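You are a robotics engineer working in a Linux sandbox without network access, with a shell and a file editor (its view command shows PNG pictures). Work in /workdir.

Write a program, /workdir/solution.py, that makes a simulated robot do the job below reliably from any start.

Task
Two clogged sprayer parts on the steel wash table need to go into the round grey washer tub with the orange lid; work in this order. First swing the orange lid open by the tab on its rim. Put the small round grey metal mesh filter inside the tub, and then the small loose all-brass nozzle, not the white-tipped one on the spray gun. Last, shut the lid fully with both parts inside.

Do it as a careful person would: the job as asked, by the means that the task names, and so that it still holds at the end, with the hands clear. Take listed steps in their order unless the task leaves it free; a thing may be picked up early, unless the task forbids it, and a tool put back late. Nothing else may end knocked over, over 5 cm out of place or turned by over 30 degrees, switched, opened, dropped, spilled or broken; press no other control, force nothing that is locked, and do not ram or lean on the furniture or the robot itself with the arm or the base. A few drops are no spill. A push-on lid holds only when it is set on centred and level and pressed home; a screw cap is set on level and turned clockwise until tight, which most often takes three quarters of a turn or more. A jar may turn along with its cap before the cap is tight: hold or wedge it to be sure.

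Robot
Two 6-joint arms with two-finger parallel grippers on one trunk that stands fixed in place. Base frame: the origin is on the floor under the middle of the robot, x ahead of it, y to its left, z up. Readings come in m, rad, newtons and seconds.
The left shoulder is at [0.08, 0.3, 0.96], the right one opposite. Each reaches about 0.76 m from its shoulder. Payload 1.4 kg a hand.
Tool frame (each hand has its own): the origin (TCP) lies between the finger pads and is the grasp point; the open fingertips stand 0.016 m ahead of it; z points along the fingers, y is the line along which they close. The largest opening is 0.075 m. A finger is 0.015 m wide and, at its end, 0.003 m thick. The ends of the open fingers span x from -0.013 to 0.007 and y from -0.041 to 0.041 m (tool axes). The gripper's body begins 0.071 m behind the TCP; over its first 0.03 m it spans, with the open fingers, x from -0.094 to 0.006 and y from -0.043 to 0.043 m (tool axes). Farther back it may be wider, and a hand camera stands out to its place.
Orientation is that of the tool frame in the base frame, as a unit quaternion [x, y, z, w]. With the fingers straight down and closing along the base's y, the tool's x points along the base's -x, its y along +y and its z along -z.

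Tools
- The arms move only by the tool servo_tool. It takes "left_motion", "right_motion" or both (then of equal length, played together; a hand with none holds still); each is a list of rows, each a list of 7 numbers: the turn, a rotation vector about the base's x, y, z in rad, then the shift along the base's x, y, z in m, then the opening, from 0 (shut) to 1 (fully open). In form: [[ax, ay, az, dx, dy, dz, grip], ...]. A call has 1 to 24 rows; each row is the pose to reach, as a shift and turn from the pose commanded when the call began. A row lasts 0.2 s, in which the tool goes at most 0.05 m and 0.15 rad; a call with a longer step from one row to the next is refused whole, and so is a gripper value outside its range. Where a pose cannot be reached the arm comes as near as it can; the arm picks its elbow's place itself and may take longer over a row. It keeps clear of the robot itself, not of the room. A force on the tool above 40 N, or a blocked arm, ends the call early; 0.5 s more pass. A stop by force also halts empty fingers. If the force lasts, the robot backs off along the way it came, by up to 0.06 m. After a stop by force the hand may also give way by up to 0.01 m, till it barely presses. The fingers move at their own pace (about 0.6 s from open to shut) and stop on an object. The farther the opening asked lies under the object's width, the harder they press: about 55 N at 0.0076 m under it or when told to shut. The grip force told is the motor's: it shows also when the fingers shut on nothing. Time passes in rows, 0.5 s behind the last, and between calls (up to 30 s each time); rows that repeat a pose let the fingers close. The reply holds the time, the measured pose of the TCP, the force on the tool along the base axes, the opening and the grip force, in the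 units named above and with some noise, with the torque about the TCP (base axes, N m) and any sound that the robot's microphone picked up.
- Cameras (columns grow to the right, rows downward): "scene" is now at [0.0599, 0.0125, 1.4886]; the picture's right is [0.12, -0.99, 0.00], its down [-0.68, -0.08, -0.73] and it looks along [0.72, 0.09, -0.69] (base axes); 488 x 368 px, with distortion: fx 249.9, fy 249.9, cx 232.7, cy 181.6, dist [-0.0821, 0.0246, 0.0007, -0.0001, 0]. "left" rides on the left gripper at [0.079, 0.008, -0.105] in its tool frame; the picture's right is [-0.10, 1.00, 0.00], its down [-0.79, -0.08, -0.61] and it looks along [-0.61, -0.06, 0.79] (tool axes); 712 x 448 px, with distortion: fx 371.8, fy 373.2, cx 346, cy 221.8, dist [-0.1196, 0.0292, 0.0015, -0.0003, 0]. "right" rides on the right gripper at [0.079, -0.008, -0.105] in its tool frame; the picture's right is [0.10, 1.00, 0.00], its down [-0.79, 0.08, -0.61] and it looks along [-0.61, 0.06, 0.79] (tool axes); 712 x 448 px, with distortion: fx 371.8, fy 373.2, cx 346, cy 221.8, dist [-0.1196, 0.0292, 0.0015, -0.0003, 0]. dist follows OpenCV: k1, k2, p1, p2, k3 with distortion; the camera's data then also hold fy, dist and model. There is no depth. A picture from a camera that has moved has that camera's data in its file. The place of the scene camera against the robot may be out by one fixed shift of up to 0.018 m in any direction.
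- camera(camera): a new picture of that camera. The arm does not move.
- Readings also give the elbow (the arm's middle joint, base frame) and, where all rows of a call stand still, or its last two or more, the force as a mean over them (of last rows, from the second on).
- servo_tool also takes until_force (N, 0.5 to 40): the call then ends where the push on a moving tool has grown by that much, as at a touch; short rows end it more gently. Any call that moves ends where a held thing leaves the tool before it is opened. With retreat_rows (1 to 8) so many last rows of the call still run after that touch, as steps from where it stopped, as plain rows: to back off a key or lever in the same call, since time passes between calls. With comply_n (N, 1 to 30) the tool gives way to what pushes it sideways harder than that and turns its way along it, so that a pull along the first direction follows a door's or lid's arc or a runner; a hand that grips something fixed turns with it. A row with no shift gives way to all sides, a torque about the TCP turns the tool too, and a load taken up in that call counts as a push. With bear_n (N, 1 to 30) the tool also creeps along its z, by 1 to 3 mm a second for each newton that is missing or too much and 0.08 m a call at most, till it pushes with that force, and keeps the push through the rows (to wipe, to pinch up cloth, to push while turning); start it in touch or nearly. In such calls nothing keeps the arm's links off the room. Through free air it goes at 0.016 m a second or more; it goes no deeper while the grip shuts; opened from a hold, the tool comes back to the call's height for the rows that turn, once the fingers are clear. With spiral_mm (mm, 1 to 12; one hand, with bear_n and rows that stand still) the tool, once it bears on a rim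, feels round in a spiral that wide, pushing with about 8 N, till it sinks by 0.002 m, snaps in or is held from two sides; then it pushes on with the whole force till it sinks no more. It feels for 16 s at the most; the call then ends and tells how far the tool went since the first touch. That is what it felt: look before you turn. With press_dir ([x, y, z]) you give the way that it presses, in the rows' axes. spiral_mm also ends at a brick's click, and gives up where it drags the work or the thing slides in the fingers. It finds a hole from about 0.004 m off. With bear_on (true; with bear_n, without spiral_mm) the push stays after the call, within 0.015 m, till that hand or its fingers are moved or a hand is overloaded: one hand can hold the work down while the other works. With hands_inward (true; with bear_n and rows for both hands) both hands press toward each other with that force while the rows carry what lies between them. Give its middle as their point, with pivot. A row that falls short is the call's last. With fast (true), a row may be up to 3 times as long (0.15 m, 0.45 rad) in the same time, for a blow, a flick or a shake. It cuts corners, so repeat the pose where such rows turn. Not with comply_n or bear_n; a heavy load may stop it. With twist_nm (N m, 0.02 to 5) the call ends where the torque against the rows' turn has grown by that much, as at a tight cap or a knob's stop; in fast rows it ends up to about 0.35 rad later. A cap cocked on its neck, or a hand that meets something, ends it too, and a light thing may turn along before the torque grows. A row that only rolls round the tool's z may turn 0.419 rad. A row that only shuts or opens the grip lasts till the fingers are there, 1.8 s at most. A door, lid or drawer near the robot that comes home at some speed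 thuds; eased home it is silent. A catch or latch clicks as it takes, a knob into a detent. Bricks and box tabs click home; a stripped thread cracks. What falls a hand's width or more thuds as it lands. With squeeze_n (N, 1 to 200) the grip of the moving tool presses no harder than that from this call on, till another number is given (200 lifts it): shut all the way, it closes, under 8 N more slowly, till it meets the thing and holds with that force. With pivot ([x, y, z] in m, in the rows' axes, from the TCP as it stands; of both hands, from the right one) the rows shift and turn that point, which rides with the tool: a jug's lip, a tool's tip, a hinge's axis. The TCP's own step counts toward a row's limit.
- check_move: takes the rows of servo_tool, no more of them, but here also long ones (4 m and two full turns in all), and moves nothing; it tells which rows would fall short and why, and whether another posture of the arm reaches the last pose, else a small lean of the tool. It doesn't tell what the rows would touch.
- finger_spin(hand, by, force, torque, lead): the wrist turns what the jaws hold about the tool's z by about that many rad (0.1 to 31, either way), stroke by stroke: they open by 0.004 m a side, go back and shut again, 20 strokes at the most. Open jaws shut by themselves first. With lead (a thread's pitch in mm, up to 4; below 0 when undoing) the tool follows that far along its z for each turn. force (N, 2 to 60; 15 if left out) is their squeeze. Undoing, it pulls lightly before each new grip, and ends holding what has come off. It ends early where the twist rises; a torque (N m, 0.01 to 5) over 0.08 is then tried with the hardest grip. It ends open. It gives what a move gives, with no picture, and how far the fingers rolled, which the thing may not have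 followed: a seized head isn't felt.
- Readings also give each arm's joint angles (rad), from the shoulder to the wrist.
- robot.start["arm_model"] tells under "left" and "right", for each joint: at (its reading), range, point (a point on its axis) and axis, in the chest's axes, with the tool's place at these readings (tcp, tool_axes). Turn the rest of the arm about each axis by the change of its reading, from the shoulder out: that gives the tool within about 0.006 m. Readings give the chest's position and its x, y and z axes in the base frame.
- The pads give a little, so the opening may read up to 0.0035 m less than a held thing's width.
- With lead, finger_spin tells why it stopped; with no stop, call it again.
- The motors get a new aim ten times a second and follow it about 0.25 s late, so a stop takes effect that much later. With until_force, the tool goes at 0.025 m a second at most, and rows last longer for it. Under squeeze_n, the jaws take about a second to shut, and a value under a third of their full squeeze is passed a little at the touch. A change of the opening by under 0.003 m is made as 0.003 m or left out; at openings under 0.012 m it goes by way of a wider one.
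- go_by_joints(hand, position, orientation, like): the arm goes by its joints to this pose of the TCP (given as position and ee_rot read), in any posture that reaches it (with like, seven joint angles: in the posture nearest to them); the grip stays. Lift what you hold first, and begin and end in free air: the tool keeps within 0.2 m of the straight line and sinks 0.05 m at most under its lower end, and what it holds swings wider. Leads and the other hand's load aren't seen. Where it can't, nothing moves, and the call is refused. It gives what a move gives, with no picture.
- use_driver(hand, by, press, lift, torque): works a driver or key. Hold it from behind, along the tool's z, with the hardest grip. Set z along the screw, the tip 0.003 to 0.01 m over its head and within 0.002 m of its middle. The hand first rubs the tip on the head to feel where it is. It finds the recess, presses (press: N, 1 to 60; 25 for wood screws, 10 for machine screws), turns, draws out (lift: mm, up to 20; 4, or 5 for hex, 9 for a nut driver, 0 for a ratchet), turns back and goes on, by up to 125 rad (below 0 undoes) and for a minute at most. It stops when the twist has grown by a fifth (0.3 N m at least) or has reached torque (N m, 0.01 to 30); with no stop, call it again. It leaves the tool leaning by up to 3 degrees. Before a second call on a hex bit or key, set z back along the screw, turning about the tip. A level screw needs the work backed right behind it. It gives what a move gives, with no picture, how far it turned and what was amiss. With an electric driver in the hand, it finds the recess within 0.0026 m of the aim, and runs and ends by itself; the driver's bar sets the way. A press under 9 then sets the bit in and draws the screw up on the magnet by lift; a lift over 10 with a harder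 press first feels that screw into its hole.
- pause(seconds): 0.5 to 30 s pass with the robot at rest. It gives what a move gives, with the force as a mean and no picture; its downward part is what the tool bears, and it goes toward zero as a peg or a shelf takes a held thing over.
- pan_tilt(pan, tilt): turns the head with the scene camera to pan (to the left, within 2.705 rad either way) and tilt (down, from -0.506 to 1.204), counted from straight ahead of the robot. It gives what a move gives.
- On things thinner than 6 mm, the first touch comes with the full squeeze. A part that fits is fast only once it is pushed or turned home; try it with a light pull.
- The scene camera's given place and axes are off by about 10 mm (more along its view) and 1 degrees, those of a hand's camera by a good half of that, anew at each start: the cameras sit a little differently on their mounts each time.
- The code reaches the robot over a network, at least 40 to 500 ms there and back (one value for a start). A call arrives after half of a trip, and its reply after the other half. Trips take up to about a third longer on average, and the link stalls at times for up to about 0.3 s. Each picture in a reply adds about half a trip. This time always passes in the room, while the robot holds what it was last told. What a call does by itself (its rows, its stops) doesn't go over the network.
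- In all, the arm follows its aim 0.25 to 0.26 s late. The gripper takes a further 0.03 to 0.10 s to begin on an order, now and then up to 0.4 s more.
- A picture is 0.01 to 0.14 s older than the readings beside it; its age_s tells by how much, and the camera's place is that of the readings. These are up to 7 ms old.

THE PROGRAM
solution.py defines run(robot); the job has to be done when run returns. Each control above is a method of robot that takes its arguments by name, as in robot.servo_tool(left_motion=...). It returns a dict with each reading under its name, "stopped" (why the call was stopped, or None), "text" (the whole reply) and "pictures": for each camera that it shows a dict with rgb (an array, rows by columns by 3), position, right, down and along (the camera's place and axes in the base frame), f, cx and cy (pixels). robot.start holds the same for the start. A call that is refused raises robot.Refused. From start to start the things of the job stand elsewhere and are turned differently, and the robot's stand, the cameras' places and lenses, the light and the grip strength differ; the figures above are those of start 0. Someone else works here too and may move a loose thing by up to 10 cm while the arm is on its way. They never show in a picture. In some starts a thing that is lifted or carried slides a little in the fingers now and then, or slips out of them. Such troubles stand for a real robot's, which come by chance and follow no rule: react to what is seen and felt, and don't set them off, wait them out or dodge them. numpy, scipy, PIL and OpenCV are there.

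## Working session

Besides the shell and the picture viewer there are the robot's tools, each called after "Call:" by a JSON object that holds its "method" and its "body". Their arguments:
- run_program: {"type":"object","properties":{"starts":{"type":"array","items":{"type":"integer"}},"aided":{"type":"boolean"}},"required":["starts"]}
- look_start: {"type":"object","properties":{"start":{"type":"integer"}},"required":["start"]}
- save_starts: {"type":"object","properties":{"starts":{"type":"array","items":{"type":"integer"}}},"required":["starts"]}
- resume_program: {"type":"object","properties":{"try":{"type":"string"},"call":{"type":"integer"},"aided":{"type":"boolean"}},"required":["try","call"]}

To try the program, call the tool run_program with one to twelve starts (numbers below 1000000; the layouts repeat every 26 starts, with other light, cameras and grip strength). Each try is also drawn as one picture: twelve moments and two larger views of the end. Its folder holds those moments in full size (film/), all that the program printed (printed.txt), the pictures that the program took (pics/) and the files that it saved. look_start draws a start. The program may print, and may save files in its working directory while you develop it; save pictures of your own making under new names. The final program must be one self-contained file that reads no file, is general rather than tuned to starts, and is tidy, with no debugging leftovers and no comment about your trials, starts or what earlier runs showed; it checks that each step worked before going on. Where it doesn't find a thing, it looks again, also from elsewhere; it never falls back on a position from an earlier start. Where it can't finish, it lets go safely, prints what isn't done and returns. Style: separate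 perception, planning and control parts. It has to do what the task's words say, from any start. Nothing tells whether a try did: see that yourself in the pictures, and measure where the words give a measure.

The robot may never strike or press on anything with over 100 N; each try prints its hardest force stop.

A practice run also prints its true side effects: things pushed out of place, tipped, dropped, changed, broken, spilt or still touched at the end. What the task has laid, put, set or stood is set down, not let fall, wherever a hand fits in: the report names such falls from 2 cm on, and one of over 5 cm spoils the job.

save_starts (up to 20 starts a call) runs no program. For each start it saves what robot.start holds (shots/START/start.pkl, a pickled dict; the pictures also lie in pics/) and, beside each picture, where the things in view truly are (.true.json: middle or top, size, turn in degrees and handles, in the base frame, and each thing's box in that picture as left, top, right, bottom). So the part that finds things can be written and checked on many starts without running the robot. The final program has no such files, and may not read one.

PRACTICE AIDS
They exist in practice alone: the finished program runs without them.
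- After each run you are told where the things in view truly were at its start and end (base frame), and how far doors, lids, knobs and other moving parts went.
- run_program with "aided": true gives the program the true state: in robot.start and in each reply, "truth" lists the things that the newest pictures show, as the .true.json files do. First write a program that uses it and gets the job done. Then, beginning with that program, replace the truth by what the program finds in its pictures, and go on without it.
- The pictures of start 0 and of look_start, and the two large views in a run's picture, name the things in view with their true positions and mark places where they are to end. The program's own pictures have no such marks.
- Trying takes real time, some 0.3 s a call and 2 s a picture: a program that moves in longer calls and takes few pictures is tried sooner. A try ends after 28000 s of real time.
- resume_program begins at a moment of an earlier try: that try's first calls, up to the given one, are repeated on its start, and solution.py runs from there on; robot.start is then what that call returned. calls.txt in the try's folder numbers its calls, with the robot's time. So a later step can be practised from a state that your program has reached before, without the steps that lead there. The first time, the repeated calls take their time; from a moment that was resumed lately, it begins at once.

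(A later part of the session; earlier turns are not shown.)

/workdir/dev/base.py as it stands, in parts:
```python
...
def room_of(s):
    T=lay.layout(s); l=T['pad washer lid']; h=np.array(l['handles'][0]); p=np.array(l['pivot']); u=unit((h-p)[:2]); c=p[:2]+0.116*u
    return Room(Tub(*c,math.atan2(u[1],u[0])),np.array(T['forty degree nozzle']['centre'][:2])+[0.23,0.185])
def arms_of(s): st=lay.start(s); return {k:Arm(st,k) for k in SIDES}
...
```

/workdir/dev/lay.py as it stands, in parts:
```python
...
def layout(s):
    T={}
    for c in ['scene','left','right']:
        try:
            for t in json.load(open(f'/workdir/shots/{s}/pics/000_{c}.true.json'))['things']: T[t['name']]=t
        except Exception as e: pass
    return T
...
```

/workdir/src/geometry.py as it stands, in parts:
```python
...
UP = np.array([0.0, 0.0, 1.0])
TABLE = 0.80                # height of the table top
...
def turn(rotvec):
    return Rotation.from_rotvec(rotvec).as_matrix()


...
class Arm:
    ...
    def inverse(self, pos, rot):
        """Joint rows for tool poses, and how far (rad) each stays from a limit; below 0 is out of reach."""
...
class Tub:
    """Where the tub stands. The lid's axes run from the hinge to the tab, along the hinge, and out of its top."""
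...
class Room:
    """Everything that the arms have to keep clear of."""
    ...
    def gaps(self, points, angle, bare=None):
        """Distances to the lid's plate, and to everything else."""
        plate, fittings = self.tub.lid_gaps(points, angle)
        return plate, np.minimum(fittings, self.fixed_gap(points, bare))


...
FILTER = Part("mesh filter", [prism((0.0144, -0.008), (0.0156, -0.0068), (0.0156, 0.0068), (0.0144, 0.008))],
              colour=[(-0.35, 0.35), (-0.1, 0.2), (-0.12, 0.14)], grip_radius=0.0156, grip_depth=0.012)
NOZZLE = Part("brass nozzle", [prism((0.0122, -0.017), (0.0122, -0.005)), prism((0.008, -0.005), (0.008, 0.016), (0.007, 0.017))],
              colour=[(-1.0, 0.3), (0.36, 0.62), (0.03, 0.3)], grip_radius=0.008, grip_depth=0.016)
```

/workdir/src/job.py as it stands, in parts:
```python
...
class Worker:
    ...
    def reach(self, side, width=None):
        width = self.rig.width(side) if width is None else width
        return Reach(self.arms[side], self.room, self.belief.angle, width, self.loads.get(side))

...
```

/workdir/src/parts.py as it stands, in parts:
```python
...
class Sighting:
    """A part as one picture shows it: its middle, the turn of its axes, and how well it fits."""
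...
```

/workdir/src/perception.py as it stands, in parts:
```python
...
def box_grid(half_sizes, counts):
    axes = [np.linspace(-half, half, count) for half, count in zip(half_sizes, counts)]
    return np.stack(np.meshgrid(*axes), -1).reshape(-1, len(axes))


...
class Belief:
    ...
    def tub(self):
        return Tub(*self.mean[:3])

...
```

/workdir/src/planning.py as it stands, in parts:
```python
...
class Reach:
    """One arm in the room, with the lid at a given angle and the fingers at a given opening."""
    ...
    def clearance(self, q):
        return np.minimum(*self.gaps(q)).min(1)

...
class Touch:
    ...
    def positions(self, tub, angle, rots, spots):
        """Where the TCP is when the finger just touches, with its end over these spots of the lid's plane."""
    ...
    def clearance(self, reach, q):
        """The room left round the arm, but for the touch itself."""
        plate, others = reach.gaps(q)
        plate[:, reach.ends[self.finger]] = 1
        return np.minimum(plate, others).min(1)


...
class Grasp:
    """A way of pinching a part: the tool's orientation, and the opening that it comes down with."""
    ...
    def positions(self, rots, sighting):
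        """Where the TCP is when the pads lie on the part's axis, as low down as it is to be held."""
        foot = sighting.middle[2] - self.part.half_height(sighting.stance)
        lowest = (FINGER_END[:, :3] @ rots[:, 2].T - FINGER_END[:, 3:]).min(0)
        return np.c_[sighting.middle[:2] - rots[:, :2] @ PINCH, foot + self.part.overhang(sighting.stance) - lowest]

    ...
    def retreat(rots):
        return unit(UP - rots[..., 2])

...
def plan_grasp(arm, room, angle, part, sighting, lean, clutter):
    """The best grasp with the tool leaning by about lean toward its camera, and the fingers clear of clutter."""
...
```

```bash
cd /workdir && cat src/control.py dev/wrap.py dev/replay.py dev/edit.py dev/shots.py dev/base.py dev/t_turn2.py
```

```text
# ---------------------------------------------------------------------------
# Control: leading the arms through planned postures
# ---------------------------------------------------------------------------

class Rig:
    """Sends paths to the servo and keeps track of where each hand was told to be.

    Postures are true ones: the belief turns them into motor readings, and a trim makes up for sag."""

    WEIGHTS = np.array([1.0, 1.0, 1.0, 0.06, 0.06, 0.06])

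    def __init__(self, robot, arms, belief):
        self.robot, self.arms, self.belief = robot, arms, belief
        self.reading = robot.start
        self.aims = {side: self.read_pose(side) for side in SIDES}
        self.grips = {side: 1.0 for side in SIDES}
        self.trims = {side: np.zeros(6) for side in SIDES}
        self.clicks = 0

    def read_pose(self, side):
        return (np.array(self.reading[side + "_position"], float),
                Rotation.from_quat(self.reading[side + "_ee_rot"]).as_matrix())

    def joints(self, side):
        return self.belief.true_joints(side, np.array(self.reading[side + "_joint angles"], float)[Arm.JOINTS])

    def pose(self, side):
        return self.arms[side].forward(self.joints(side))

    def width(self, side):
        return float(self.reading[side + "_width"])

    def aim_for(self, side, q):
        return self.arms[side].forward(self.belief.read_joints(side, q) + self.trims[side])

    def send(self, side, poses, **options):
        """Plays tool poses as rows; tells whether they ran to their end."""
        for first in range(0, len(poses), 24):
            batch = poses[first:first + 24]
            pos, rot = self.aims[side]
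            rows = [[*rotvec_of(r @ rot.T).tolist(), *(p - pos).tolist(), self.grips[side]] for p, r in batch]
            self.reading = self.robot.servo_tool(**{side + "_motion": rows}, **options)
            self.clicks += sum(line.startswith("heard") and "click" in line for line in self.reading["text"].split("\n"))
            if self.reading["stopped"]:
                self.aims = {s: self.read_pose(s) for s in SIDES}
                return False
            self.aims[side] = batch[-1]
        return True

    def rows(self, side, path, step, start=None):
        """Poses at most step metres apart, from the present aim through the postures of path."""
        arm, start = self.arms[side], start or self.aims[side]
        motors = [self.belief.read_joints(side, q) + self.trims[side] for q in path]
        pos, rot = arm.forward(densify([arm.inverse(*start)[0], *motors], 0.004))
        pos[0], rot[0] = start
        turns = np.linalg.norm(rotvec_of(rot[1:] @ rot[:-1].transpose(0, 2, 1)), axis=1)
        gone = np.r_[0, np.cumsum(np.maximum(np.linalg.norm(np.diff(pos, axis=0), axis=1), turns * 0.32))]
        marks = np.searchsorted(gone, np.linspace(0, gone[-1], int(gone[-1] / step) + 2)[1:]).clip(1, len(pos) - 1)
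        marks[-1] = len(pos) - 1
        return [(pos[k], rot[k]) for k in marks]

    def follow(self, side, path, step=0.04, **options):
        return self.send(side, self.rows(side, path, step), **options)

    def error(self, side, q):
        """The shift and the turn that take the hand to a posture, the turn counted at a finger's length."""
        (pos, rot), (goal, goal_rot) = self.pose(side), self.arms[side].forward(q)
        return np.r_[goal - pos, rotvec_of(goal_rot @ rot.T)] * self.WEIGHTS

    def miss(self, side, q):
        return float(np.linalg.norm(self.error(side, q)))

    def learn(self, side, q, gain=0.8, effort=1.0):
        """Trims the aim by what the hand falls short of a posture; effort bounds how hard that can press.

        The step is damped, as a stretched arm can't make up for an error along its length."""
        speed = self.arms[side].jacobian(self.joints(side)) * self.WEIGHTS[:, None]
        step = np.linalg.solve(speed.T @ speed + 0.015 ** 2 * np.eye(6), speed.T @ self.error(side, q))
        limit = effort * np.array([0.04, 0.05, 0.05, 0.12, 0.12, 0.08])
        self.trims[side] = np.clip(self.trims[side] + gain * step, -limit, limit)

    def settle(self, side, q, tolerance=0.002, tries=3):
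        """Goes to a near posture and trims the aim until the readings agree with it."""
        self.follow(side, [q], 0.015)
        for _ in range(tries):
            if self.miss(side, q) <= tolerance:
                break
            self.learn(side, q)
            self.follow(side, [q], 0.015)
        return self.miss(side, q)

    def set_grip(self, side, width, squeeze=30):
        self.grips[side] = float(np.clip(width / JAW, 0, 1))
        self.send(side, [self.aims[side]], squeeze_n=squeeze)

    def picture(self, camera):
        return self.robot.camera(camera=camera)["pictures"][camera]


import pickle, time, traceback
LOG = []
TRUE = {}
class Proxy:
    def __init__(self, robot):
        self._r = robot; self.start = robot.start; self.Refused = robot.Refused; self.n = 0; self._take(robot.start); LOG.append(dict(name="start", reply=robot.start))
    def _take(self, r):
        t = r.get("truth"); t = t["things"] if isinstance(t, dict) else t
        TRUE.update({x["name"]: x for x in t or []}); TRUE["fresh"] = [x["name"] for x in t or []]
    def __getattr__(self, name):
        def call(**kw):
            r = getattr(self._r, name)(**kw); self.n += 1; self._take(r)
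            LOG.append(dict(n=self.n, name=name, kw=kw, reply=r))
            extra = [l[:150] for l in r["text"].split("\n") if l.startswith(("heard", "stopped")) or "short" in l] + ([r["stopped"]] if r.get("stopped") else [])
            if extra: say("   !", extra)
            return r
        return call
def say(*a):
    LOG.append(dict(name="say", text=" ".join(str(x) for x in a)))
def true_tub():
    l = TRUE.get("pad washer lid")
    if not l: return np.zeros(4)
    a = np.array(l["axis"]); u = unit(np.cross(UP, a)); P = np.array(l["pivot"])
    return np.r_[(P + HINGE * u)[:2], math.atan2(u[1], u[0]), math.radians(l["now"])]
_observe = Belief.observe_lid
def observe(self, name, picture, blockers):
    before = (self.mean.copy(), self.spread.copy(), dict(self.mounts)); self.quality = ()
    ok = _observe(self, name, picture, blockers); t = true_tub(); d = self.mean[:4] - t
    LOG.append(dict(name="lid", cam=name, picture=picture, blockers=blockers, before=before, after=self.mean.copy(), ok=ok, true=t))
    say("   lid", name, ok, np.round(self.quality).astype(int), "angle %.1f+-%.1f" % (math.degrees(self.angle), math.degrees(self.spread[3, 3] ** .5)),
        "true" if "pad washer lid" in TRUE["fresh"] else "old", np.round(t * [1, 1, 57.3, 57.3], 3), "err", np.round([d[0] * 1000, d[1] * 1000, wrap(d[2]) * 57.3], 1))
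    return ok
Belief.observe_lid = observe
NAME = {FILTER: "foam cannon mesh filter", NOZZLE: "clogged brass nozzle"}
def spy(owner, name, text):
    old = owner[name] if isinstance(owner, dict) else getattr(owner, name)
    def new(*a, **k):
        t = time.process_time(); r = old(*a, **k); line = text(r, *a, **k)
        if line: say(name, line, "(%.0fs)" % (time.process_time() - t))
        return r
    if isinstance(owner, dict): owner[name] = new
    else: setattr(owner, name, new)
mm = lambda v: np.round(np.array(v) * 1000, 1)
def _look(r, self, camera, middle, radius, stances=None, floor=TABLE):
    t = TRUE.get(NAME[self.part]); F = self.finder
    LOG.append(dict(name="part", cam=camera, picture=F.camera.picture, place=F.camera.place, axes=F.camera.axes, part=self.part.name, floor=floor, middle=middle, radius=radius,
                    blockers=self.worker.blockers(camera), belief=self.belief.mean.copy(), true=t, found=[(s.middle, s.stance, s.score) for s in r]))
    return "%s %s " % (self.part.name[0], camera) + " | ".join("%.2f%s %s" % (s.score, "" if Part.upright(s.stance) else "L", s.middle.round(3)) for s in r[:3 if camera == "scene" else 1]) + (
        " next %.2f" % r[1].score if len(r) > 1 else "") + (" size/floor %s" % mm(r[0].debug) if r else "") + (" err %s tilt %s" % (mm(r[0].middle - t["centre"]), t["tilt"]) if r and t and NAME[self.part] in TRUE["fresh"] else "")
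spy(PartWork, "look", _look)
G = globals()
spy(G, "plan_turn", lambda r, *a: r and "%s up %s %.0f>%.0f" % (r[0].arm.side, r[0].rot[2].round(2), r[1][0].heading * 57.3, r[1][-1].heading * 57.3))
spy(G, "plan_stroke", lambda P, *a: P and "%s%d cost %.1f %.0f>%.0f" % (P[0].touch.arm.side, P[0].touch.finger, P[-1].cost, P[0].angle * 57.3, P[-1].angle * 57.3))
spy(G, "plan_transfer", lambda g, *a: g and "%s cost %.1f up %s y %s clutter %d" % (g.arm.side, g.cost, g.rot[2].round(2), g.rot[:, 1].round(2), len(a[5])))
def _dep(d, *a):
    if d and "plan_transfer" not in "".join(traceback.format_stack()): return "cost %.1f fall %.0f up %s way %s" % (d.cost, d.fall * 1000, d.rot[2].round(2), d.way.round(2))
spy(G, "plan_deposit", _dep)
spy(LidWork, "flick", lambda r, self, pose, h: "%s cost %.1f height %.3f" % (pose.touch.arm.side, pose.cost, h))
spy(Rig, "set_grip", lambda r, self, side, width, **k: width < 0.05 and "%s %.3f -> %.4f tip z %.4f" % (side, width, self.width(side), (self.pose(side)[0] + self.pose(side)[1] @ NIB)[2]))
spy(Rig, "settle", lambda r, *a, **k: r > 0.004 and "miss %.1f" % (r * 1000))
spy(Rig, "learn", lambda r, self, side, q, gain=0.8, effort=1.0: effort > 1 and self.miss(side, q) > 0.012 and "miss %.1f trim %s" % (self.miss(side, q) * 1000, self.trims[side].round(3)))
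spy(Worker, "see_furniture", lambda r, self, p: "foamer %s edge %.3f" % (self.foamer.round(3), self.edge) + (" err %s" % mm(self.foamer - np.array(TRUE["forty degree nozzle"]["centre"][:2]) - [0.23, 0.185]) if "forty degree nozzle" in TRUE else ""))
def _setback(self, *a): Exception.__init__(self, *a); say("SETBACK", *a); print("setback:", *a)
Setback.__init__ = _setback
main = run
def run(robot):
    np.set_printoptions(suppress=True, linewidth=200)
    try:
        main(Proxy(robot))
    except Exception:
        print(traceback.format_exc()[-700:])
    finally:
        pickle.dump(LOG, open("log.pkl", "wb"))
        n = 0; lines = []
        for e in LOG:
            n = e.get("n", n)
            if e["name"] == "say": lines.append("%3d %s" % (n, e["text"]))
        open("notes.txt", "w").write("\n".join(lines) + "\n")
_pick = PartWork.pick
def pick(self, sighting):
    _pick(self, sighting); side = self.grasp.arm.side; cam = self.worker.snapshot(side); pos, rot = self.rig.pose(side); t = TRUE.get(NAME[self.part])
    LOG.append(dict(name="held", picture=cam.picture, place=cam.place, axes=cam.axes, pos=pos, rot=rot, load=self.worker.loads[side], part=self.part.name, true=t, side=side, up=self.grasp.rot[2]))
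    say("held", "err", t and mm(pos + rot @ self.worker.loads[side][:3] - t["centre"]), "tilt", t and t["tilt"])
PartWork.pick = pick
spy(Reach, "route", lambda p, self, a, b: (p is None or len(p) > 2) and "%s legs %s clear %.0f" % (self.arm.side, p and len(p) - 1, p and 1000 * np.percentile(self.clearance(densify(p)), 20) or 0))
"""replay(run, upto, hook): runs a solution against a run's logged replies; returns namespace + worker at call upto."""
import os,sys,pickle
os.environ['OMP_NUM_THREADS']='1'; os.environ['OPENBLAS_NUM_THREADS']='1'
import numpy as np
np.set_printoptions(suppress=True,linewidth=200,precision=4)
class Stop(BaseException): pass
class Fake:
    class Refused(Exception): pass
    def __init__(s,run,upto):
        L=pickle.load(open(f'/workdir/runs/{run}/log.pkl','rb')); s.L=L
        st=[e for e in L if e['name']=='start']
        s.start=st[0]['reply'] if st else pickle.load(open('/workdir/shots/%s/start.pkl'%run.split('start')[1],'rb'))
        s.calls=[e for e in L if 'n' in e]; s.k=0; s.upto=upto
    def __getattr__(s,name):
        def call(**kw):
            if s.k>=min(s.upto,len(s.calls)): raise Stop()
            e=s.calls[s.k]; s.k+=1
            if e['name']!=name: print('diverged at',s.k,name,e['name']); raise Stop()
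            return e['reply']
        return call
def load(run,current=False):
    ns={}
    if current: text=''.join(open(f'/workdir/src/{n}.py').read() for n in('geometry','perception','parts','planning','control','job'))
    else: text=open(f'/workdir/runs/{run}/solution.py').read().split('import pickle, time, traceback')[0]
    exec(compile(text,'sol','exec'),ns); return ns
def replay(run,upto,ns):
    box={}
    W=ns['Worker']; old=W.__init__
    def init(self,robot): box['w']=self; old(self,robot)
    W.__init__=init
    f=Fake(run,upto)
    try: ns['run'](f)
    except Stop: pass
    W.__init__=old
    return box['w'],f
import re
def sub(path, old, new, count=1):
    s=open(path).read()
    assert s.count(old)>=1, (path, old[:60])
    assert count!=1 or s.count(old)==1, ('many', path, old[:60])
    open(path,'w').write(s.replace(old,new))
def between(path, a, b, new):
    s=open(path).read(); i=s.index(a); j=s.index(b,i); open(path,'w').write(s[:i]+new+s[j:])
"""shots run:n:n ... -> montage of the pictures taken at those calls"""
import sys,pickle,cv2; sys.path.insert(0,'/workdir/dev')
from mont import montage
ims=[]; args=sys.argv[1:]; cols,scale=3,0.7
if args[0][0]=='-': cols,scale=args.pop(0)[1:].split(','); cols=int(cols); scale=float(scale)
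for a in args:
    run,*idx=a.split(':'); L=pickle.load(open(f'/workdir/runs/{run}/log.pkl','rb'))
    for n in idx:
        e=next(e for e in L if e.get('n')==int(n))
        for k,p in e['reply']['pictures'].items():
            im=p['rgb'][...,::-1].copy(); cv2.putText(im,f'{run[:3]}/{run.split("start")[1]} {n} {k}',(5,20),0,0.6,(0,255,255),2); ims.append(im)
montage(ims,cols,scale)
import sys,pickle,time,os
os.environ['OMP_NUM_THREADS']='1'; os.environ['OPENBLAS_NUM_THREADS']='1'
exec(''.join(open(f'/workdir/src/{n}.py').read() for n in('geometry','perception','parts','planning')))
import lay
np.set_printoptions(suppress=True,linewidth=200)
def room_of(s):
    T=lay.layout(s); l=T['pad washer lid']; h=np.array(l['handles'][0]); p=np.array(l['pivot']); u=unit((h-p)[:2]); c=p[:2]+0.116*u
    return Room(Tub(*c,math.atan2(u[1],u[0])),np.array(T['forty degree nozzle']['centre'][:2])+[0.23,0.185])
def arms_of(s): st=lay.start(s); return {k:Arm(st,k) for k in SIDES}
def head(room): return round(math.degrees(math.atan2(room.tub.axes[1,0],room.tub.axes[0,0])))
from base import *
NAME={FILTER:'foam cannon mesh filter',NOZZLE:'clogged brass nozzle'}
def one(arms,room,a,part,xy,taken=()):
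    S=Sighting(np.r_[xy,TABLE+part.height/2],np.eye(3),1,None); g=plan_transfer(arms,room,a,part,S,np.zeros((0,3)),taken)
    if g is None: return 'NONE',None
    d=plan_deposit(g.arm,room,a,part,g.load(S),g.rot[2],taken); R=Reach(g.arm,room,a,2*part.grip_radius+0.012)
    G=np.minimum(*R.gaps(np.array([d.joints(room.tub,l) for l in np.arange(0,0.121,0.01)]))); G[:2,R.ends[0]]+=0.015; cl=G.min(1)
    return '%s g%.1f d%.1f fall%3.0f cl%3.0f/%3.0f'%(g.arm.side[0],g.cost,d.cost,d.fall*1000,cl.min()*1000,cl[-1]*1000), room.tub.middle+room.tub.axes@(d.pos+d.rot@g.load(S))
def both(s,room,arms):
    T=lay.layout(s); c=room.tub.middle[:2]; a=math.radians(90); out=[]; taken=[]
    for p,dy in((FILTER,-0.2),(NOZZLE,0.2)):
        t,at=one(arms,room,a,p,T[NAME[p]]['centre'][:2] if NAME[p] in T else c+[-0.05,dy],taken); out.append(t); taken=[at] if at is not None else []
    return ' | '.join(out)
if __name__=='__main__':
  for s in map(int,sys.argv[1:]):
    r=room_of(s); arms=arms_of(s)
    for h in (-85,85):
        room=Room(Tub(*r.tub.middle[:2],math.radians(h)),r.foamer); f=plan_flick(arms,room)
        print(s,h,'flick %.1f'%(f.cost if f else 99),both(s,room,arms),flush=True)
```

```bash
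cd /workdir && ls runs | tail -8; cat runs/015_start8/notes.txt | cut -c1-220 | head -120
```

```text
013_start6
014_start0
014_start10
014_start4
014_start7
015_start17
015_start4
015_start8
  6    lid scene True [113 114   2  94] angle 0.0+-0.1 true [ 0.493  0.161 -1.146 -0.   ] err [-2.6  2.7  0. ]
  6 see_furniture foamer [0.817 0.055] edge 0.366 err [-3.1  4.7] (0s)
  8    lid left True [81 82  2 42] angle 0.0+-0.1 true [ 0.493  0.161 -1.146 -0.   ] err [ 3.   2.5 -0. ]
 10    lid left True [82 84  3 12] angle 0.0+-0.1 true [ 0.493  0.161 -1.146 -0.   ] err [11.7  3.7  0.1]
 13    lid right True [70 71  1 39] angle 0.0+-0.1 true [ 0.493  0.161 -1.146 -0.   ] err [ 9.3  2.4 -0.2]
 15    lid right True [66 72  1 17] angle 0.0+-0.1 true [ 0.493  0.161 -1.146 -0.   ] err [ 9.5  3.6 -0.5]
 15 see_furniture foamer [0.83  0.053] edge 0.376 err [9.8 3.2] (0s)
 15 plan_turn left up [-0.72  0.   -0.7 ] -2>-78 (0s)
 17 route left legs 2 clear 28 (0s)
 19    lid left True [35 47  4 14] angle -0.0+-0.1 true [ 0.493  0.161 -1.146 -0.   ] err [ 9.5  3.5 -0.1]
 26 set_grip left 0.000 -> 0.0600 tip z 0.8962 (0s)
 41    lid scene True [115 115   1  11] angle 0.0+-0.1 true [  0.496   0.162 -74.297  -0.   ] err [ 9.3  3.3 -0.5]
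 43    lid scene True [115 115   0   5] angle 0.0+-0.7 true [  0.496   0.162 -74.297  -0.   ] err [ 9.3  3.4 -0.6]
 46    lid right True [41 57  1 20] angle -0.0+-0.4 true [  0.496   0.162 -74.297  -0.   ] err [10.1  3.4  0.1]
 50    lid right True [49 61  7 11] angle 0.3+-0.3 true [  0.496   0.162 -74.297  -0.   ] err [10.7  5.3  0.1]
 56    lid scene True [97 97  0  9] angle 5.4+-0.8 true [  0.496   0.162 -74.297   5.5  ] err [10.5  5.8  0.6]
 57    lid right False [39 73  6 13] angle 5.4+-0.8 true [  0.496   0.162 -74.297   5.5  ] err [10.5  5.8  0.6]
 57 flick right cost 0.2 height 0.075 (0s)
 57 plan_stroke right-1 cost 3.8 5>91 (2s)
 61    lid right False [30 56  3 12] angle 5.4+-0.8 true [  0.496   0.162 -74.297   5.5  ] err [10.5  5.8  0.6]
 62    lid scene True [115 115   0   4] angle 5.3+-0.7 true [  0.496   0.162 -74.297   5.5  ] err [10.6  5.8  0.6]
 67    lid right False [33 61  8 12] angle 5.3+-0.7 true [  0.496   0.162 -74.297   5.5  ] err [10.6  5.8  0.6]
 68    lid scene True [104 104   0   4] angle 5.3+-0.6 true [  0.496   0.162 -74.297   5.5  ] err [10.6  5.8  0.5]
 83    lid right True [43 56  8 46] angle 91.5+-0.7 true [  0.496   0.162 -74.297  92.507] err [12.9  2.2  0.8]
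 85    lid scene True [111 115   2   7] angle 92.8+-0.5 true [  0.496   0.162 -74.297  92.507] err [10.6  3.8  0.9]
 86 look m scene 0.47 [ 0.496 -0.081  0.808] | 0.38 [0.697 0.27  0.808] | 0.35 [0.36  0.059 0.808] next 0.38 size/floor [790.6 790.9] err [16.4  7.1  0. ] tilt 0 (1s)
 89 look m right 0.58L [ 0.348 -0.26   0.818] next 0.58 size/floor [261.2 276.6] err [-132.5 -171.6   10.2] tilt 0 (2s)
 89 plan_transfer right cost 4.9 up [-0.47  0.   -0.88] y [0.69 0.72 0.  ] clutter 1122 (1s)
 92 look m right  (0s)
 92 SETBACK the mesh filter is not where it was
 94    lid scene True [111 115   0   6] angle 92.8+-0.5 true [  0.496   0.162 -74.297  92.507] err [10.5  3.9  0.9]
 97 look m right 0.25L [ 0.367 -0.354  0.813] next 0.21 size/floor [298.5 287.2] err [-113.1 -265.7    5.2] tilt 0 (1s)
 99 look m scene 0.48 [ 0.496 -0.081  0.808] | 0.37 [0.694 0.269 0.808] | 0.35 [ 0.615 -0.426  0.808] next 0.37 size/floor [791.2 791.3] err [16.  7.  0.] tilt 0 (1s)
102 look m right 0.59L [ 0.362 -0.213  0.813] next 0.54 size/floor [278.9 269.9] err [-118.5 -124.7    4.9] tilt 0 (2s)
102 plan_transfer right cost 5.0 up [-0.47  0.   -0.88] y [-0.7   0.71  0.  ] clutter 722 (1s)
105 look m right 0.12L [ 0.374 -0.198  0.808] size/floor [219.8 200.7] err [-106.  -109.9   -0.2] tilt 0 (0s)
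105 SETBACK the mesh filter is not where it was
107    lid scene True [111 115   0   6] angle 92.8+-0.5 true [  0.496   0.162 -74.297  92.507] err [10.6  4.   0.8]
110 look m right 0.65 [ 0.485 -0.088  0.81 ] next 0.26 size/floor [335.4 350.5] err [ 5.5 -0.1  1.8] tilt 0 (0s)
110 plan_transfer right cost 0.0 up [-0.41  0.   -0.91] y [-0.48  0.88  0.  ] clutter 0 (1s)
113 look m right 0.70 [ 0.487 -0.086  0.811] size/floor [201. 209.] err [6.8 1.9 3.3] tilt 0 (0s)
118 look m right 0.72 [ 0.486 -0.086  0.809] size/floor [162.6 163.8] err [6.  2.  0.6] tilt 0 (0s)
121 set_grip right 0.000 -> 0.0306 tip z 0.8068 (0s)
123 held err [7.1 2.2 0.4] tilt 2
124 route right legs 2 clear 41 (0s)
126    lid right True [22 28  2 10] angle 92.7+-0.5 true [  0.496   0.162 -74.297  92.507] err [10.9  4.4  0.8]
135 set_grip right 0.043 -> 0.0433 tip z 0.8324 (0s)
138 look m right 0.33 [0.399 0.118 0.811] next 0.27 size/floor [241.7 220.2] err [-109.   -21.7   -9.4] tilt 0 (1s)
140 route left legs 3 clear 44 (1s)
142 look m left 0.63 [0.52  0.148 0.82 ] next 0.24 size/floor [340.3 335. ] err [12.4  7.9 -0.5] tilt 0 (0s)
142 route left legs 3 clear 45 (1s)
145 look b scene 0.53 [ 0.602 -0.144  0.817] | 0.33 [ 0.472 -0.506  0.817] | 0.28 [ 0.36  -0.271  0.817] next 0.33 size/floor [853.2 855.1] (1s)
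148 look b right 0.16 [ 0.601 -0.168  0.814] next 0.00 size/floor [298.5 267.7] (4s)
151 look b right 0.01 [ 0.346 -0.317  0.817] next 0.00 size/floor [311.5 308.7] (3s)
153 route left legs 4 clear 38 (1s)
155 look b left 0.00 [0.486 0.07  0.826] next 0.00 size/floor [346.4 308.2] (2s)
156 route left legs 3 clear 54 (1s)
160 look b right 0.00 [ 0.509 -0.526  0.813] next 0.00 size/floor [346.4 313.2] (3s)
164 look b left 0.66 [0.532 0.342 0.818] next 0.00 size/floor [289.9 299.8] err [9.  5.6 1.2] tilt 0 (0s)
164 SETBACK the brass nozzle is out of reach
166    lid scene True [111 115   0   6] angle 92.7+-0.5 true [  0.496   0.162 -74.297  92.507] err [10.8  4.4  0.8]
167 route left legs 2 clear 36 (0s)
169 look b left 0.69 [0.534 0.34  0.818] next 0.00 size/floor [262.8 269.8] err [10.7  4.4  0.9] tilt 0 (0s)
169 SETBACK the brass nozzle is out of reach
169 route left legs 2 clear 36 (0s)
171    lid scene True [111 115   0   6] angle 92.7+-0.5 true [  0.496   0.162 -74.297  92.507] err [10.7  4.4  0.8]
172 route left legs 2 clear 40 (0s)
174 look b left 0.69 [0.533 0.34  0.818] next 0.00 size/floor [263.7 272.3] err [10.2  4.4  1.1] tilt 0 (0s)
174 SETBACK the brass nozzle is out of reach
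174 route left legs 3 clear 31 (0s)
176    lid scene True [111 115   0   6] angle 92.7+-0.5 true [  0.496   0.162 -74.297  92.507] err [10.7  4.4  0.8]
177 route left legs 2 clear 40 (0s)
179 look b left 0.68 [0.533 0.34  0.818] next 0.00 size/floor [264.4 271.5] err [10.1  4.3  0.9] tilt 0 (0s)
179 SETBACK the brass nozzle is out of reach
179 route left legs 2 clear 37 (0s)
181    lid scene True [111 115   0   6] angle 92.7+-0.5 true [  0.496   0.162 -74.297  92.507] err [10.8  4.4  0.8]
182 route left legs 2 clear 40 (0s)
184 look b left 0.69 [0.533 0.34  0.818] next 0.00 size/floor [265.5 272.6] err [10.4  4.5  0.9] tilt 0 (0s)
184 SETBACK the brass nozzle is out of reach
184 route left legs 3 clear 32 (0s)
186    lid scene True [111 115   0   6] angle 92.7+-0.5 true [  0.496   0.162 -74.297  92.507] err [10.8  4.5  0.8]
187 route left legs 2 clear 40 (0s)
189 look b left 0.69 [0.534 0.34  0.818] next 0.00 size/floor [266.6 272.1] err [10.6  4.3  0.7] tilt 0 (0s)
189 SETBACK the brass nozzle is out of reach
189 route left legs 3 clear 32 (0s)
191    lid scene True [111 115   0   6] angle 92.7+-0.5 true [  0.496   0.162 -74.297  92.507] err [10.8  4.6  0.8]
192 route left legs 2 clear 40 (0s)
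194 look b left 0.70 [0.533 0.34  0.818] next 0.00 size/floor [264.5 271.5] err [10.3  4.2  0.9] tilt 0 (0s)
194 SETBACK the brass nozzle is out of reach
194 route left legs 3 clear 32 (0s)
```

View /workdir/runs/015_start8/film.png

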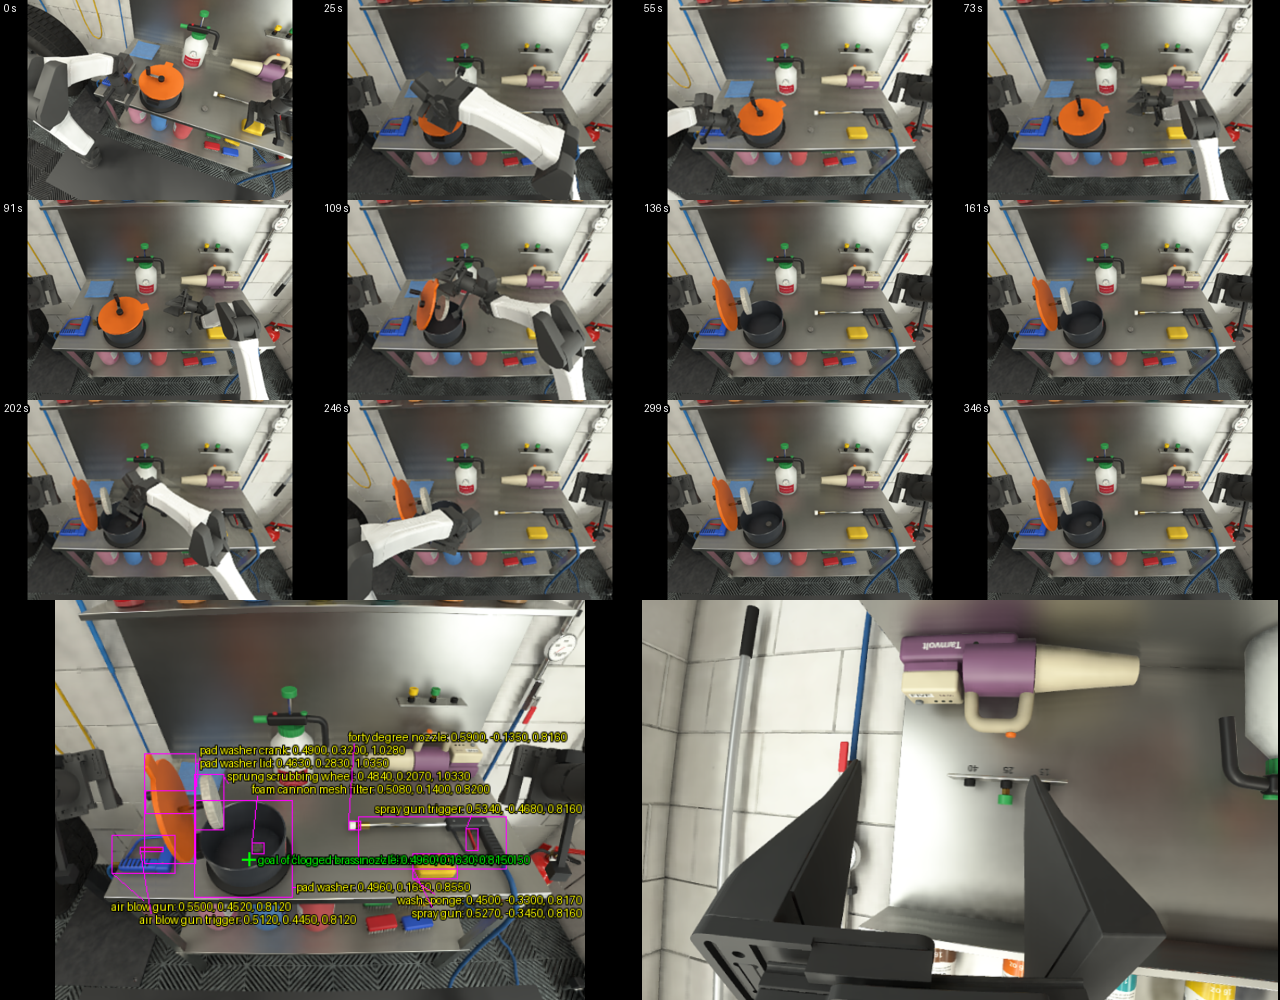

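```bash
cd /workdir/dev && cat lay.py && cat > t_why.py <<'EOF'
from base import *
arms=arms_of(8); r=room_of(8); room=Room(Tub(0.496,0.162,math.radians(-74.3)),r.foamer); angle=math.radians(92.5)
print(arms['left'].limits, arms['left'].at)
part=NOZZLE; S=Sighting(np.r_[0.523,0.336,TABLE+part.height/2],np.eye(3),1,None)
for arm in arms.values():
    grasp=Grasp(arm,part,None); reach=Reach(arm,room,angle,grasp.width,bare=S.middle)
    Y,L,R=(g.ravel() for g in np.meshgrid(np.arange(-np.pi,np.pi,0.1),np.arange(-1.2,1.21,0.1),np.arange(-0.4,0.41,0.1)))
    rots=turn(np.outer(Y,UP))@turn(np.outer(R,[1,0,0]))@turn(np.outer(-L,[0,1,0]))@np.diag([-1.,1,-1])
    pos=grasp.positions(rots,S)
    rows,slacks=zip(*(arm.inverse(pos+l*grasp.retreat(rots),rots) for l in (0,0.07)))
    slack=np.min(slacks,0); ok=slack>0.05
    if not ok.any(): continue
    g=np.minimum(*reach.gaps(rows[0][ok])); g[:,reach.ends[0]]+=0.015
    c0=g.min(1); c1=reach.clearance(rows[1][ok]); c=np.minimum(c0,c1)
    print(arm.side)
    for l in np.unique(L):
        line=''
        for rr in np.unique(R):
            m=(L[ok]==l)&(R[ok]==rr)
            if m.any():
                k=np.argmax(np.where(m,c,-9)); line+=' %3.0f/%3.0f(%4.0f)'%(c0[k]*1000,c1[k]*1000,Y[ok][k]*57.3)
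            else: line+=' '*14
        print('%5.1f'%l,line)
EOF
python3 t_why.py
```

```text
import json,pickle,numpy as np,math
def layout(s):
    T={}
    for c in ['scene','left','right']:
        try:
            for t in json.load(open(f'/workdir/shots/{s}/pics/000_{c}.true.json'))['things']: T[t['name']]=t
        except Exception as e: pass
    return T
def start(s): return pickle.load(open(f'/workdir/shots/{s}/start.pkl','rb'))
if __name__=='__main__':
    for s in range(26):
        T=layout(s); l=T['pad washer lid']; h=np.array(l['handles'][0]); p=np.array(l['pivot']); u=(h-p)[:2]/np.linalg.norm((h-p)[:2]); c=p[:2]+0.116*u
        g=lambda n: np.round(T[n]['centre'][:2],2).tolist() if n in T else None
        print(s,'c',c.round(3),'tab %4.0f'%math.degrees(math.atan2(u[1],u[0])),'filt',g('foam cannon mesh filter'),'noz',g('clogged brass nozzle'),'foamer',[g(n) for n in T if 'foamer' in n][:1],'white',g('forty degree nozzle'),'blow',g('air blow gun'))
[[-2.58309  3.01942]
 [-1.53589  2.05949]
 [ 0.03491  3.05433]
 [-1.53589  1.53589]
 [ 0.03491  3.10669]
 [-2.05949  2.05949]] [ 0.00454  0.12636  2.04989  0.97546  1.57778 -0.00471]
left
 -1.2  -27/-12(-117) -26/-20(-117) -23/-21(-117) -21/-21(-117) -19/-21(-117) -22/-14(-117) -27/-12(-117) -30/-13(-117) -34/-16(-117)
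 -1.1  -30/-19(-117) -26/-21(-117) -20/-21(-117) -17/-13(-117) -14/-21(-117) -19/-21(-117) -23/-14(-117) -27/-14(-117) -30/-19(-117)
 -1.0  -32/ -9(-111) -37/-21(-117) -31/-12(-117) -23/-12(-117) -17/-13(-117) -21/-21(-117) -19/-21(-117) -23/-21(-117) -27/-19(-117)
 -0.9  -35/-10(-111) -37/-12(-117) -37/-13(-117) -32/-13(-117) -22/-22(-117) -15/-15(-117) -16/-20(-111) -19/-21(-117) -23/-17(-117)
 -0.8  -37/-15(-123) -37/-14(-117) -37/-18(-117) -37/-20(-117) -35/-31(-117) -20/-24(-117) -25/-23(-111) -19/-25(-117) -17/-21(-106)
 -0.7  -37/-22(-123) -37/-25(-123) -37/-28(-117) -36/ -4( 106) -32/-12( 112) -32/-34(-117) -32/-31(-111) -29/-27(-106) -31/-26(-100)
 -0.6  -37/-32(-123) -34/ 19(  89) -30/  7(  95) -26/ -5( 101) -22/-12( 112) -26/-10( 118) -30/ -2( 129) -28/-34(-106) -28/-34(-106)
 -0.5  -28/ 29(  78) -24/ 15(  84) -20/  3(  89) -16/ -7( 101) -12/-14(  95) -16/ -8( 118) -21/  4( 129) -25/ 19( 129) -30/ 34( 129)
 -0.4  -20/ 27(  66) -15/ 10(  72) -11/-10(  84) -10/-17(  84) -19/-21(  95) -15/-11( 129) -11/  3( 129) -16/ 13( 129) -32/-34( -83)
 -0.3  -11/ 24(  55)  -6/  9(  61)  -2/-10(  66) -12/-18( 124) -19/-21(  95) -18/-21( 129)  -6/-13( 129)  -7/  3( 129) -30/-27( -42)
 -0.2   -3/ 23(  43)   2/  6(  49)  -9/ -9( 106)  -9/ -9( 101)  -9/ -9(  95)  -8/ -8( 112)  -0/-16( 124) -26/-23( -65) -27/-29( -37)
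 -0.1    5/ 22(  32)  10/  8(  43)   8/ -6(  43)  -9/ -9(  84)  -7/ -9(  84)  -3/ -6( 112) -36/-36(-111) -33/-14( -54) -26/-24( -48)
  0.0   12/ 19(  15)  13/  6(  21)  -3/ -7(  38)   2/ -9(  26) -12/-14(  72) -18/-21( 124) -34/-32(-111) -34/-20(-111) -31/-15(-111)
  0.1   17/ 12(   3)   8/  3(  -2)  -3/ -4(  -2) -12/-11(   9) -14/-14(   9) -18/-21(  32) -29/-22(-106) -27/-18(-106) -32/-14(-106)
  0.2   16/ 10( -14)   1/ -4( -14)  -6/-12( -31) -18/-18( -42) -31/-27(  15) -22/-22(  66) -24/-20( -88) -24/-14(-106) -25/-14(-106)
  0.3   14/  6( -20)   1/ -9( -25)  -8/-14( -48) -19/-19( -65) -28/-28( -94) -25/-25( -42) -22/-19( -77) -21/-14(-100) -24/-12(-100)
  0.4   15/  6( -25)   6/ -7( -37)  -8/-12( -54) -16/-19( -71) -22/-23(  -8) -22/-20( -48) -23/-19( -71) -17/-11(-100) -15/ -8( -94)
  0.5   13/  9( -37)   1/ -2( -42) -10/-10( -60) -12/-18( -71) -21/-20( -37) -22/-21( -65) -15/-14( -83)  -6/ -5( -94)  -9/ -2( -88)
  0.6   10/  5( -42)  -0/ -3( -54)  -4/ -6( -42)  -7/ -8( -71)  -1/-19( -83) -13/-13( -54)  -3/ -3( -77)  -2/ -6( -77)  -1/  1( -88)
  0.7   -3/  0( -48)  -1/ -5(  -2)  -0/ -5( -48)   1/ -9( -71) -13/-11( -31)  -8/ -7( -54)   4/ -3( -77)  -6/ -6( -65)   2/  1( -77)
  0.8   -5/ -6(  32) -15/ -7( -54) -14/ -4( -60) -13/ -2( -71) -12/ -2( -71) -11/ -2( -77) -11/ -0( -83) -11/ -6( -83) -12/ -1( -83)
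  0.9  -11/-10(  32) -26/-14(  32) -29/  4( -60) -28/  6( -65) -27/  7( -71) -26/  7( -77) -26/  7( -77) -26/  4( -77) -26/  6( -77)
  1.0   -5/ -7(  26) -17/-12(  26) -32/-20(  26) -32/-32(  43) -32/-32(  66) -32/-32(  61) -32/-32(  55) -33/-32(  49) -33/-32(  43)
  1.1  -18/-11(  26) -18/-14(  26) -18/-25(  26) -32/-28(  43) -32/-30(  38) -33/-31(  32) -32/-32(  32) -33/-32(  49) -29/-28(  43)
  1.2  -32/-15(  26) -32/-16(  26) -33/-29(  26) -32/-31(  43) -32/-26(  38) -31/-26(  55) -30/-21(  55) -29/-22(  49) -27/-16(  49)
```

```bash
cd /workdir/dev && python3 lay.py && cat > t_cover.py <<'EOF'
from base import *
import matplotlib; matplotlib.use('Agg'); import matplotlib.pyplot as plt
S_=[int(a) for a in sys.argv[2:]]; tag=sys.argv[1]
fig,ax=plt.subplots(2,len(S_),figsize=(4*len(S_),7.5),squeeze=False)
for i,s in enumerate(S_):
    r=room_of(s); arms=arms_of(s); tub=r.tub
    if abs(tub.heading)<1.05: tub=Tub(*tub.middle[:2],math.radians(80 if tub.middle[1]<0.015 else -80))
    room=Room(tub,r.foamer); T=lay.layout(s)
    pts=box_grid([0.18,0.36],[13,25])+[tub.middle[0]+0.03,tub.middle[1]]
    pts=pts[(np.linalg.norm(pts-tub.middle[:2],axis=1)>0.135)&(pts[:,0]>r.foamer[0]-0.44)&(np.linalg.norm(pts-r.foamer,axis=1)>0.1)]
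    for j,ang in enumerate((90,55)):
        C=[]
        for p in pts:
            part=NOZZLE if p[1]>tub.middle[1] else FILTER
            S=Sighting(np.r_[p,TABLE+part.height/2],np.eye(3),1,None)
            g=[plan_grasp(a,room,math.radians(ang),part,S,0.3,np.zeros((0,3))) for a in arms.values()]
            C.append(min([x.cost for x in g if x]+[12]))
        a=ax[j,i]; a.scatter(-pts[:,1],pts[:,0],c=C,vmin=0,vmax=12,cmap='turbo',s=70,marker='s'); a.set_aspect('equal'); a.set_title(f'{s} lid {ang}')
        a.add_patch(plt.Circle((-tub.middle[1],tub.middle[0]),0.117,fill=False)); a.plot([-tub.middle[1],-tub.pivot[1]],[tub.middle[0],tub.pivot[0]],'k')
        for n in('foam cannon mesh filter','clogged brass nozzle'):
            if n in T: c=T[n]['centre']; a.add_patch(plt.Circle((-c[1],c[0]),0.1,fill=False,color='m'))
plt.tight_layout(); plt.savefig(f'/workdir/pics/cover{tag}.png',dpi=75)
EOF
python3 -c "import matplotlib" && (time python3 t_cover.py a 0 3 7 8 & python3 t_cover.py b 4 11 13 17; wait)
```

```text
0 c [ 0.575 -0.028] tab -178 filt [0.56, -0.21] noz None foamer [] white [0.64, -0.28] blow [0.6, 0.3]
1 c [0.523 0.067] tab   15 filt [0.44, -0.12] noz [0.47, 0.26] foamer [] white [0.59, -0.18] blow [0.55, 0.4]
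2 c [0.512 0.054] tab   -3 filt [0.42, -0.15] noz [0.45, 0.21] foamer [] white [0.59, -0.18] blow [0.55, 0.4]
3 c [ 0.561 -0.017] tab  100 filt [0.44, -0.26] noz [0.46, 0.17] foamer [] white [0.64, -0.24] blow [0.6, 0.35]
4 c [ 0.534 -0.078] tab    1 filt [0.34, -0.37] noz [0.49, 0.18] foamer [[0.76, -0.1]] white [0.54, -0.28] blow [0.5, 0.3]
5 c [0.484 0.021] tab   93 filt [0.39, -0.27] noz [0.44, 0.26] foamer [] white [0.59, -0.18] blow [0.55, 0.4]
6 c [0.523 0.021] tab -151 filt [0.4, -0.18] noz [0.43, 0.29] foamer [] white [0.59, -0.18] blow [0.55, 0.4]
7 c [0.534 0.03 ] tab  -92 filt [0.43, -0.21] noz [0.39, 0.23] foamer [] white [0.59, -0.24] blow [0.55, 0.35]
8 c [0.493 0.161] tab   -1 filt [0.48, -0.09] noz [0.52, 0.34] foamer [] white [0.59, -0.14] blow [0.55, 0.45]
9 c [ 0.608 -0.003] tab  -78 filt [0.45, -0.24] noz [0.6, 0.26] foamer [] white [0.64, -0.18] blow [0.6, 0.4]
10 c [0.585 0.041] tab   80 filt [0.4, -0.28] noz [0.49, 0.22] foamer [] white [0.59, -0.18] blow [0.55, 0.4]
11 c [ 0.579 -0.033] tab   80 filt [0.41, -0.17] noz [0.47, 0.15] foamer [] white [0.59, -0.24] blow [0.55, 0.35]
12 c [ 0.544 -0.021] tab    0 filt [0.45, -0.23] noz None foamer [] white [0.64, -0.18] blow [0.6, 0.4]
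13 c [ 0.549 -0.007] tab  -90 filt [0.37, -0.13] noz [0.34, 0.23] foamer [[0.76, -0.05]] white [0.54, -0.24] blow [0.5, 0.35]
14 c [0.592 0.005] tab   94 filt [0.45, -0.16] noz [0.47, 0.16] foamer [] white [0.64, -0.18] blow [0.6, 0.4]
15 c [ 0.557 -0.046] tab -172 filt [0.41, -0.28] noz [0.42, 0.17] foamer [] white [0.59, -0.24] blow [0.55, 0.35]
16 c [0.481 0.018] tab -106 filt [0.42, -0.17] noz [0.46, 0.21] foamer [[0.76, -0.05]] white [0.54, -0.24] blow [0.5, 0.35]
17 c [ 0.601 -0.067] tab -168 filt [0.46, -0.31] noz None foamer [] white [0.64, -0.24] blow [0.6, 0.35]
18 c [ 0.518 -0.075] tab  180 filt [0.5, -0.27] noz [0.47, 0.09] foamer [] white [0.59, -0.28] blow [0.55, 0.3]
19 c [0.581 0.038] tab   -1 filt None noz None foamer [] white [0.64, -0.18] blow [0.6, 0.4]
20 c [0.539 0.011] tab  176 filt [0.46, -0.19] noz [0.41, 0.21] foamer [] white [0.59, -0.24] blow [0.55, 0.35]
21 c [ 0.536 -0.004] tab   96 filt [0.39, -0.24] noz None foamer [] white [0.59, -0.24] blow [0.55, 0.35]
22 c [0.53  0.036] tab   99 filt [0.34, -0.16] noz [0.5, 0.22] foamer [] white [0.54, -0.18] blow [0.5, 0.4]
23 c [ 0.572 -0.049] tab  -97 filt [0.44, -0.32] noz [0.55, 0.22] foamer [] white [0.64, -0.24] blow [0.6, 0.35]
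24 c [0.549 0.094] tab   79 filt [0.39, -0.18] noz [0.56, 0.3] foamer [] white [0.59, -0.14] blow [0.55, 0.45]
25 c [ 0.54  -0.026] tab  176 filt None noz [0.37, 0.15] foamer [[0.76, -0.1]] white [0.54, -0.28] blow [0.5, 0.3]Traceback (most recent call last):
  File "<string>", line 1, in <module>
    import matplotlib
ModuleNotFoundError: No module named 'matplotlib'
```

```bash
cd /workdir/dev && cat > t_cover.py <<'EOF'
from base import *
for s in map(int,sys.argv[1:]):
    r=room_of(s); arms=arms_of(s); tub=r.tub
    if abs(tub.heading)<1.05: tub=Tub(*tub.middle[:2],math.radians(80 if tub.middle[1]<0.015 else -80))
    room=Room(tub,r.foamer); T=lay.layout(s); out=[f'layout {s} tub {tub.middle[:2].round(2)} heading {tub.heading*57.3:.0f} edge {r.foamer[0]-0.455:.2f}']
    for x in np.arange(0.66,r.foamer[0]-0.445,-0.03):
        line='%.2f '%x
        for ang in (90,55):
            for y in tub.middle[1]+np.arange(0.39,-0.40,-0.03):
                p=np.array([x,y])
                if np.linalg.norm(p-tub.middle[:2])<0.135 or np.linalg.norm(p-r.foamer)<0.1: line+=' '; continue
                part=NOZZLE if p[1]>tub.middle[1] else FILTER
                S=Sighting(np.r_[p,TABLE+part.height/2],np.eye(3),1,None)
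                g=[plan_grasp(a,room,math.radians(ang),part,S,0.3,np.zeros((0,3))) for a in arms.values()]
                c=min([x.cost for x in g if x]+[99]); line+='#' if c>50 else '.' if c<1 else str(min(int(c),9))
            line+='   |  '
        out.append(line)
    print('\n'.join(out),flush=True)
EOF
(time python3 t_cover.py 0 3 7 > /tmp/a.txt & python3 t_cover.py 8 13 17 > /tmp/b.txt; wait) 2>&1 | grep real; cat /tmp/a.txt /tmp/b.txt
```

```text
real	0m26.552s
layout 0 tub [ 0.58 -0.03] heading -178 edge 0.41
0.66 ......112#       #311111112   |  ......116#       ##11111112   |  
0.63 ........8         #........   |  ........8         #........   |  
0.60 ........7         #........   |  ........7         #........   |  
0.57 ........4         4........   |  ........5         7........   |  
0.54 ........2         1........   |  ........2         3........   |  
0.51 ........14       32........   |  ........14       52........   |  
0.48 .........2       3.........   |  .........2       3.........   |  
0.45 ..........22   #4..........   |  ..........24   #4..........   |  
layout 3 tub [ 0.56 -0.02] heading 100 edge 0.41
0.66 ......112#       ##82111112   |  ......112#       #721111112   |  
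0.63 ........4#       ##5.......   |  ........4#       ##1.......   |  
0.60 ........7         ##.......   |  ........7         #3.......   |  
0.57 ........4         #3.......   |  ........4         #2.......   |  
0.54 ........2         ##2......   |  ........2         #........   |  
0.51 ........1         ##2......   |  ........1         6........   |  
0.48 .........3       ##2.......   |  .........3       #2........   |  
0.45 .........14     ##62.......   |  .........14     #2.........   |  
layout 7 tub [0.53 0.03] heading -92 edge 0.36
0.66 1.....14####   ###311211111   |  1.......16##   ###311211111   |  
0.63 ......27##       #1........   |  ........3#       #1........   |  
0.60 ......16##       #6........   |  ........##       #6........   |  
0.57 .......4#         6........   |  .......29         6........   |  
0.54 .......2#         2........   |  .......27         5........   |  
0.51 .......1#         1........   |  ........6         2........   |  
0.48 .......17         2........   |  ........4         2........   |  
0.45 ........5#       4.........   |  ........16       4.........   |  
0.42 ........168     22.........   |  .........16     52.........   |  
0.39 .........11222211..........   |  ..........1245521..........   |  
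layout 8 tub [0.49 0.16] heading -80 edge 0.36
0.66 6322123################3221   |  632211..138############3221   |  
0.63 21....147#########43321....   |  21.......6########43321....   |  
0.60 .......48##     #731.......   |  ........29#     ##31.......   |  
0.57 ......27##       #4........   |  ........6#       #4........   |  
0.54 ......3##         5........   |  ........#         #........   |  
0.51 ......16#         5........   |  .......1#         6........   |  
0.48 .......4#         2........   |  .......17         5........   |  
0.45 .......1#         1........   |  ........6         3........   |  
0.42 ........5#       11........   |  ........2#       31........   |  
0.39 ........2##     1..........   |  .........5#     62.........   |  
layout 13 tub [ 0.55 -0.01] heading -90 edge 0.32
0.66 ......27###     ###46######   |  .......12##     ###46######   |  
0.63 ......37##       #312444444   |  ........##       #312444444   |  
0.60 ......16#         #........   |  .......1#         #........   |  
0.57 .......4#         5........   |  .......2#         5........   |  
0.54 .......2#         1........   |  .......1#         5........   |  
0.51 .......1#         1........   |  ........6         2........   |  
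0.48 ........6#       31........   |  ........2#       41........   |  
0.45 ........3#       3.........   |  ........15       3.........   |  
0.42 .........246   23..........   |  ..........26   53..........   |  
0.39 ............1111...........   |  ............1221...........   |  
0.36 ...........................   |  ...........................   |  
0.33 ...........................   |  ...........................   |  
layout 17 tub [ 0.6  -0.07] heading -168 edge 0.41
0.66 .....1127         #11111223   |  .....112#         #11111223   |  
0.63 ........#         #........   |  .......1#         #........   |  
0.60 ........6         9........   |  .......16         9........   |  
0.57 ........3         3........   |  ........3         5........   |  
0.54 ........1         1........   |  ........1         2........   |  
0.51 .........3       3.........   |  .........3       3.........   |  
0.48 ..........3     41.........   |  ..........3     41.........   |  
0.45 ...........11242...........   |  ...........11242...........   |  
```

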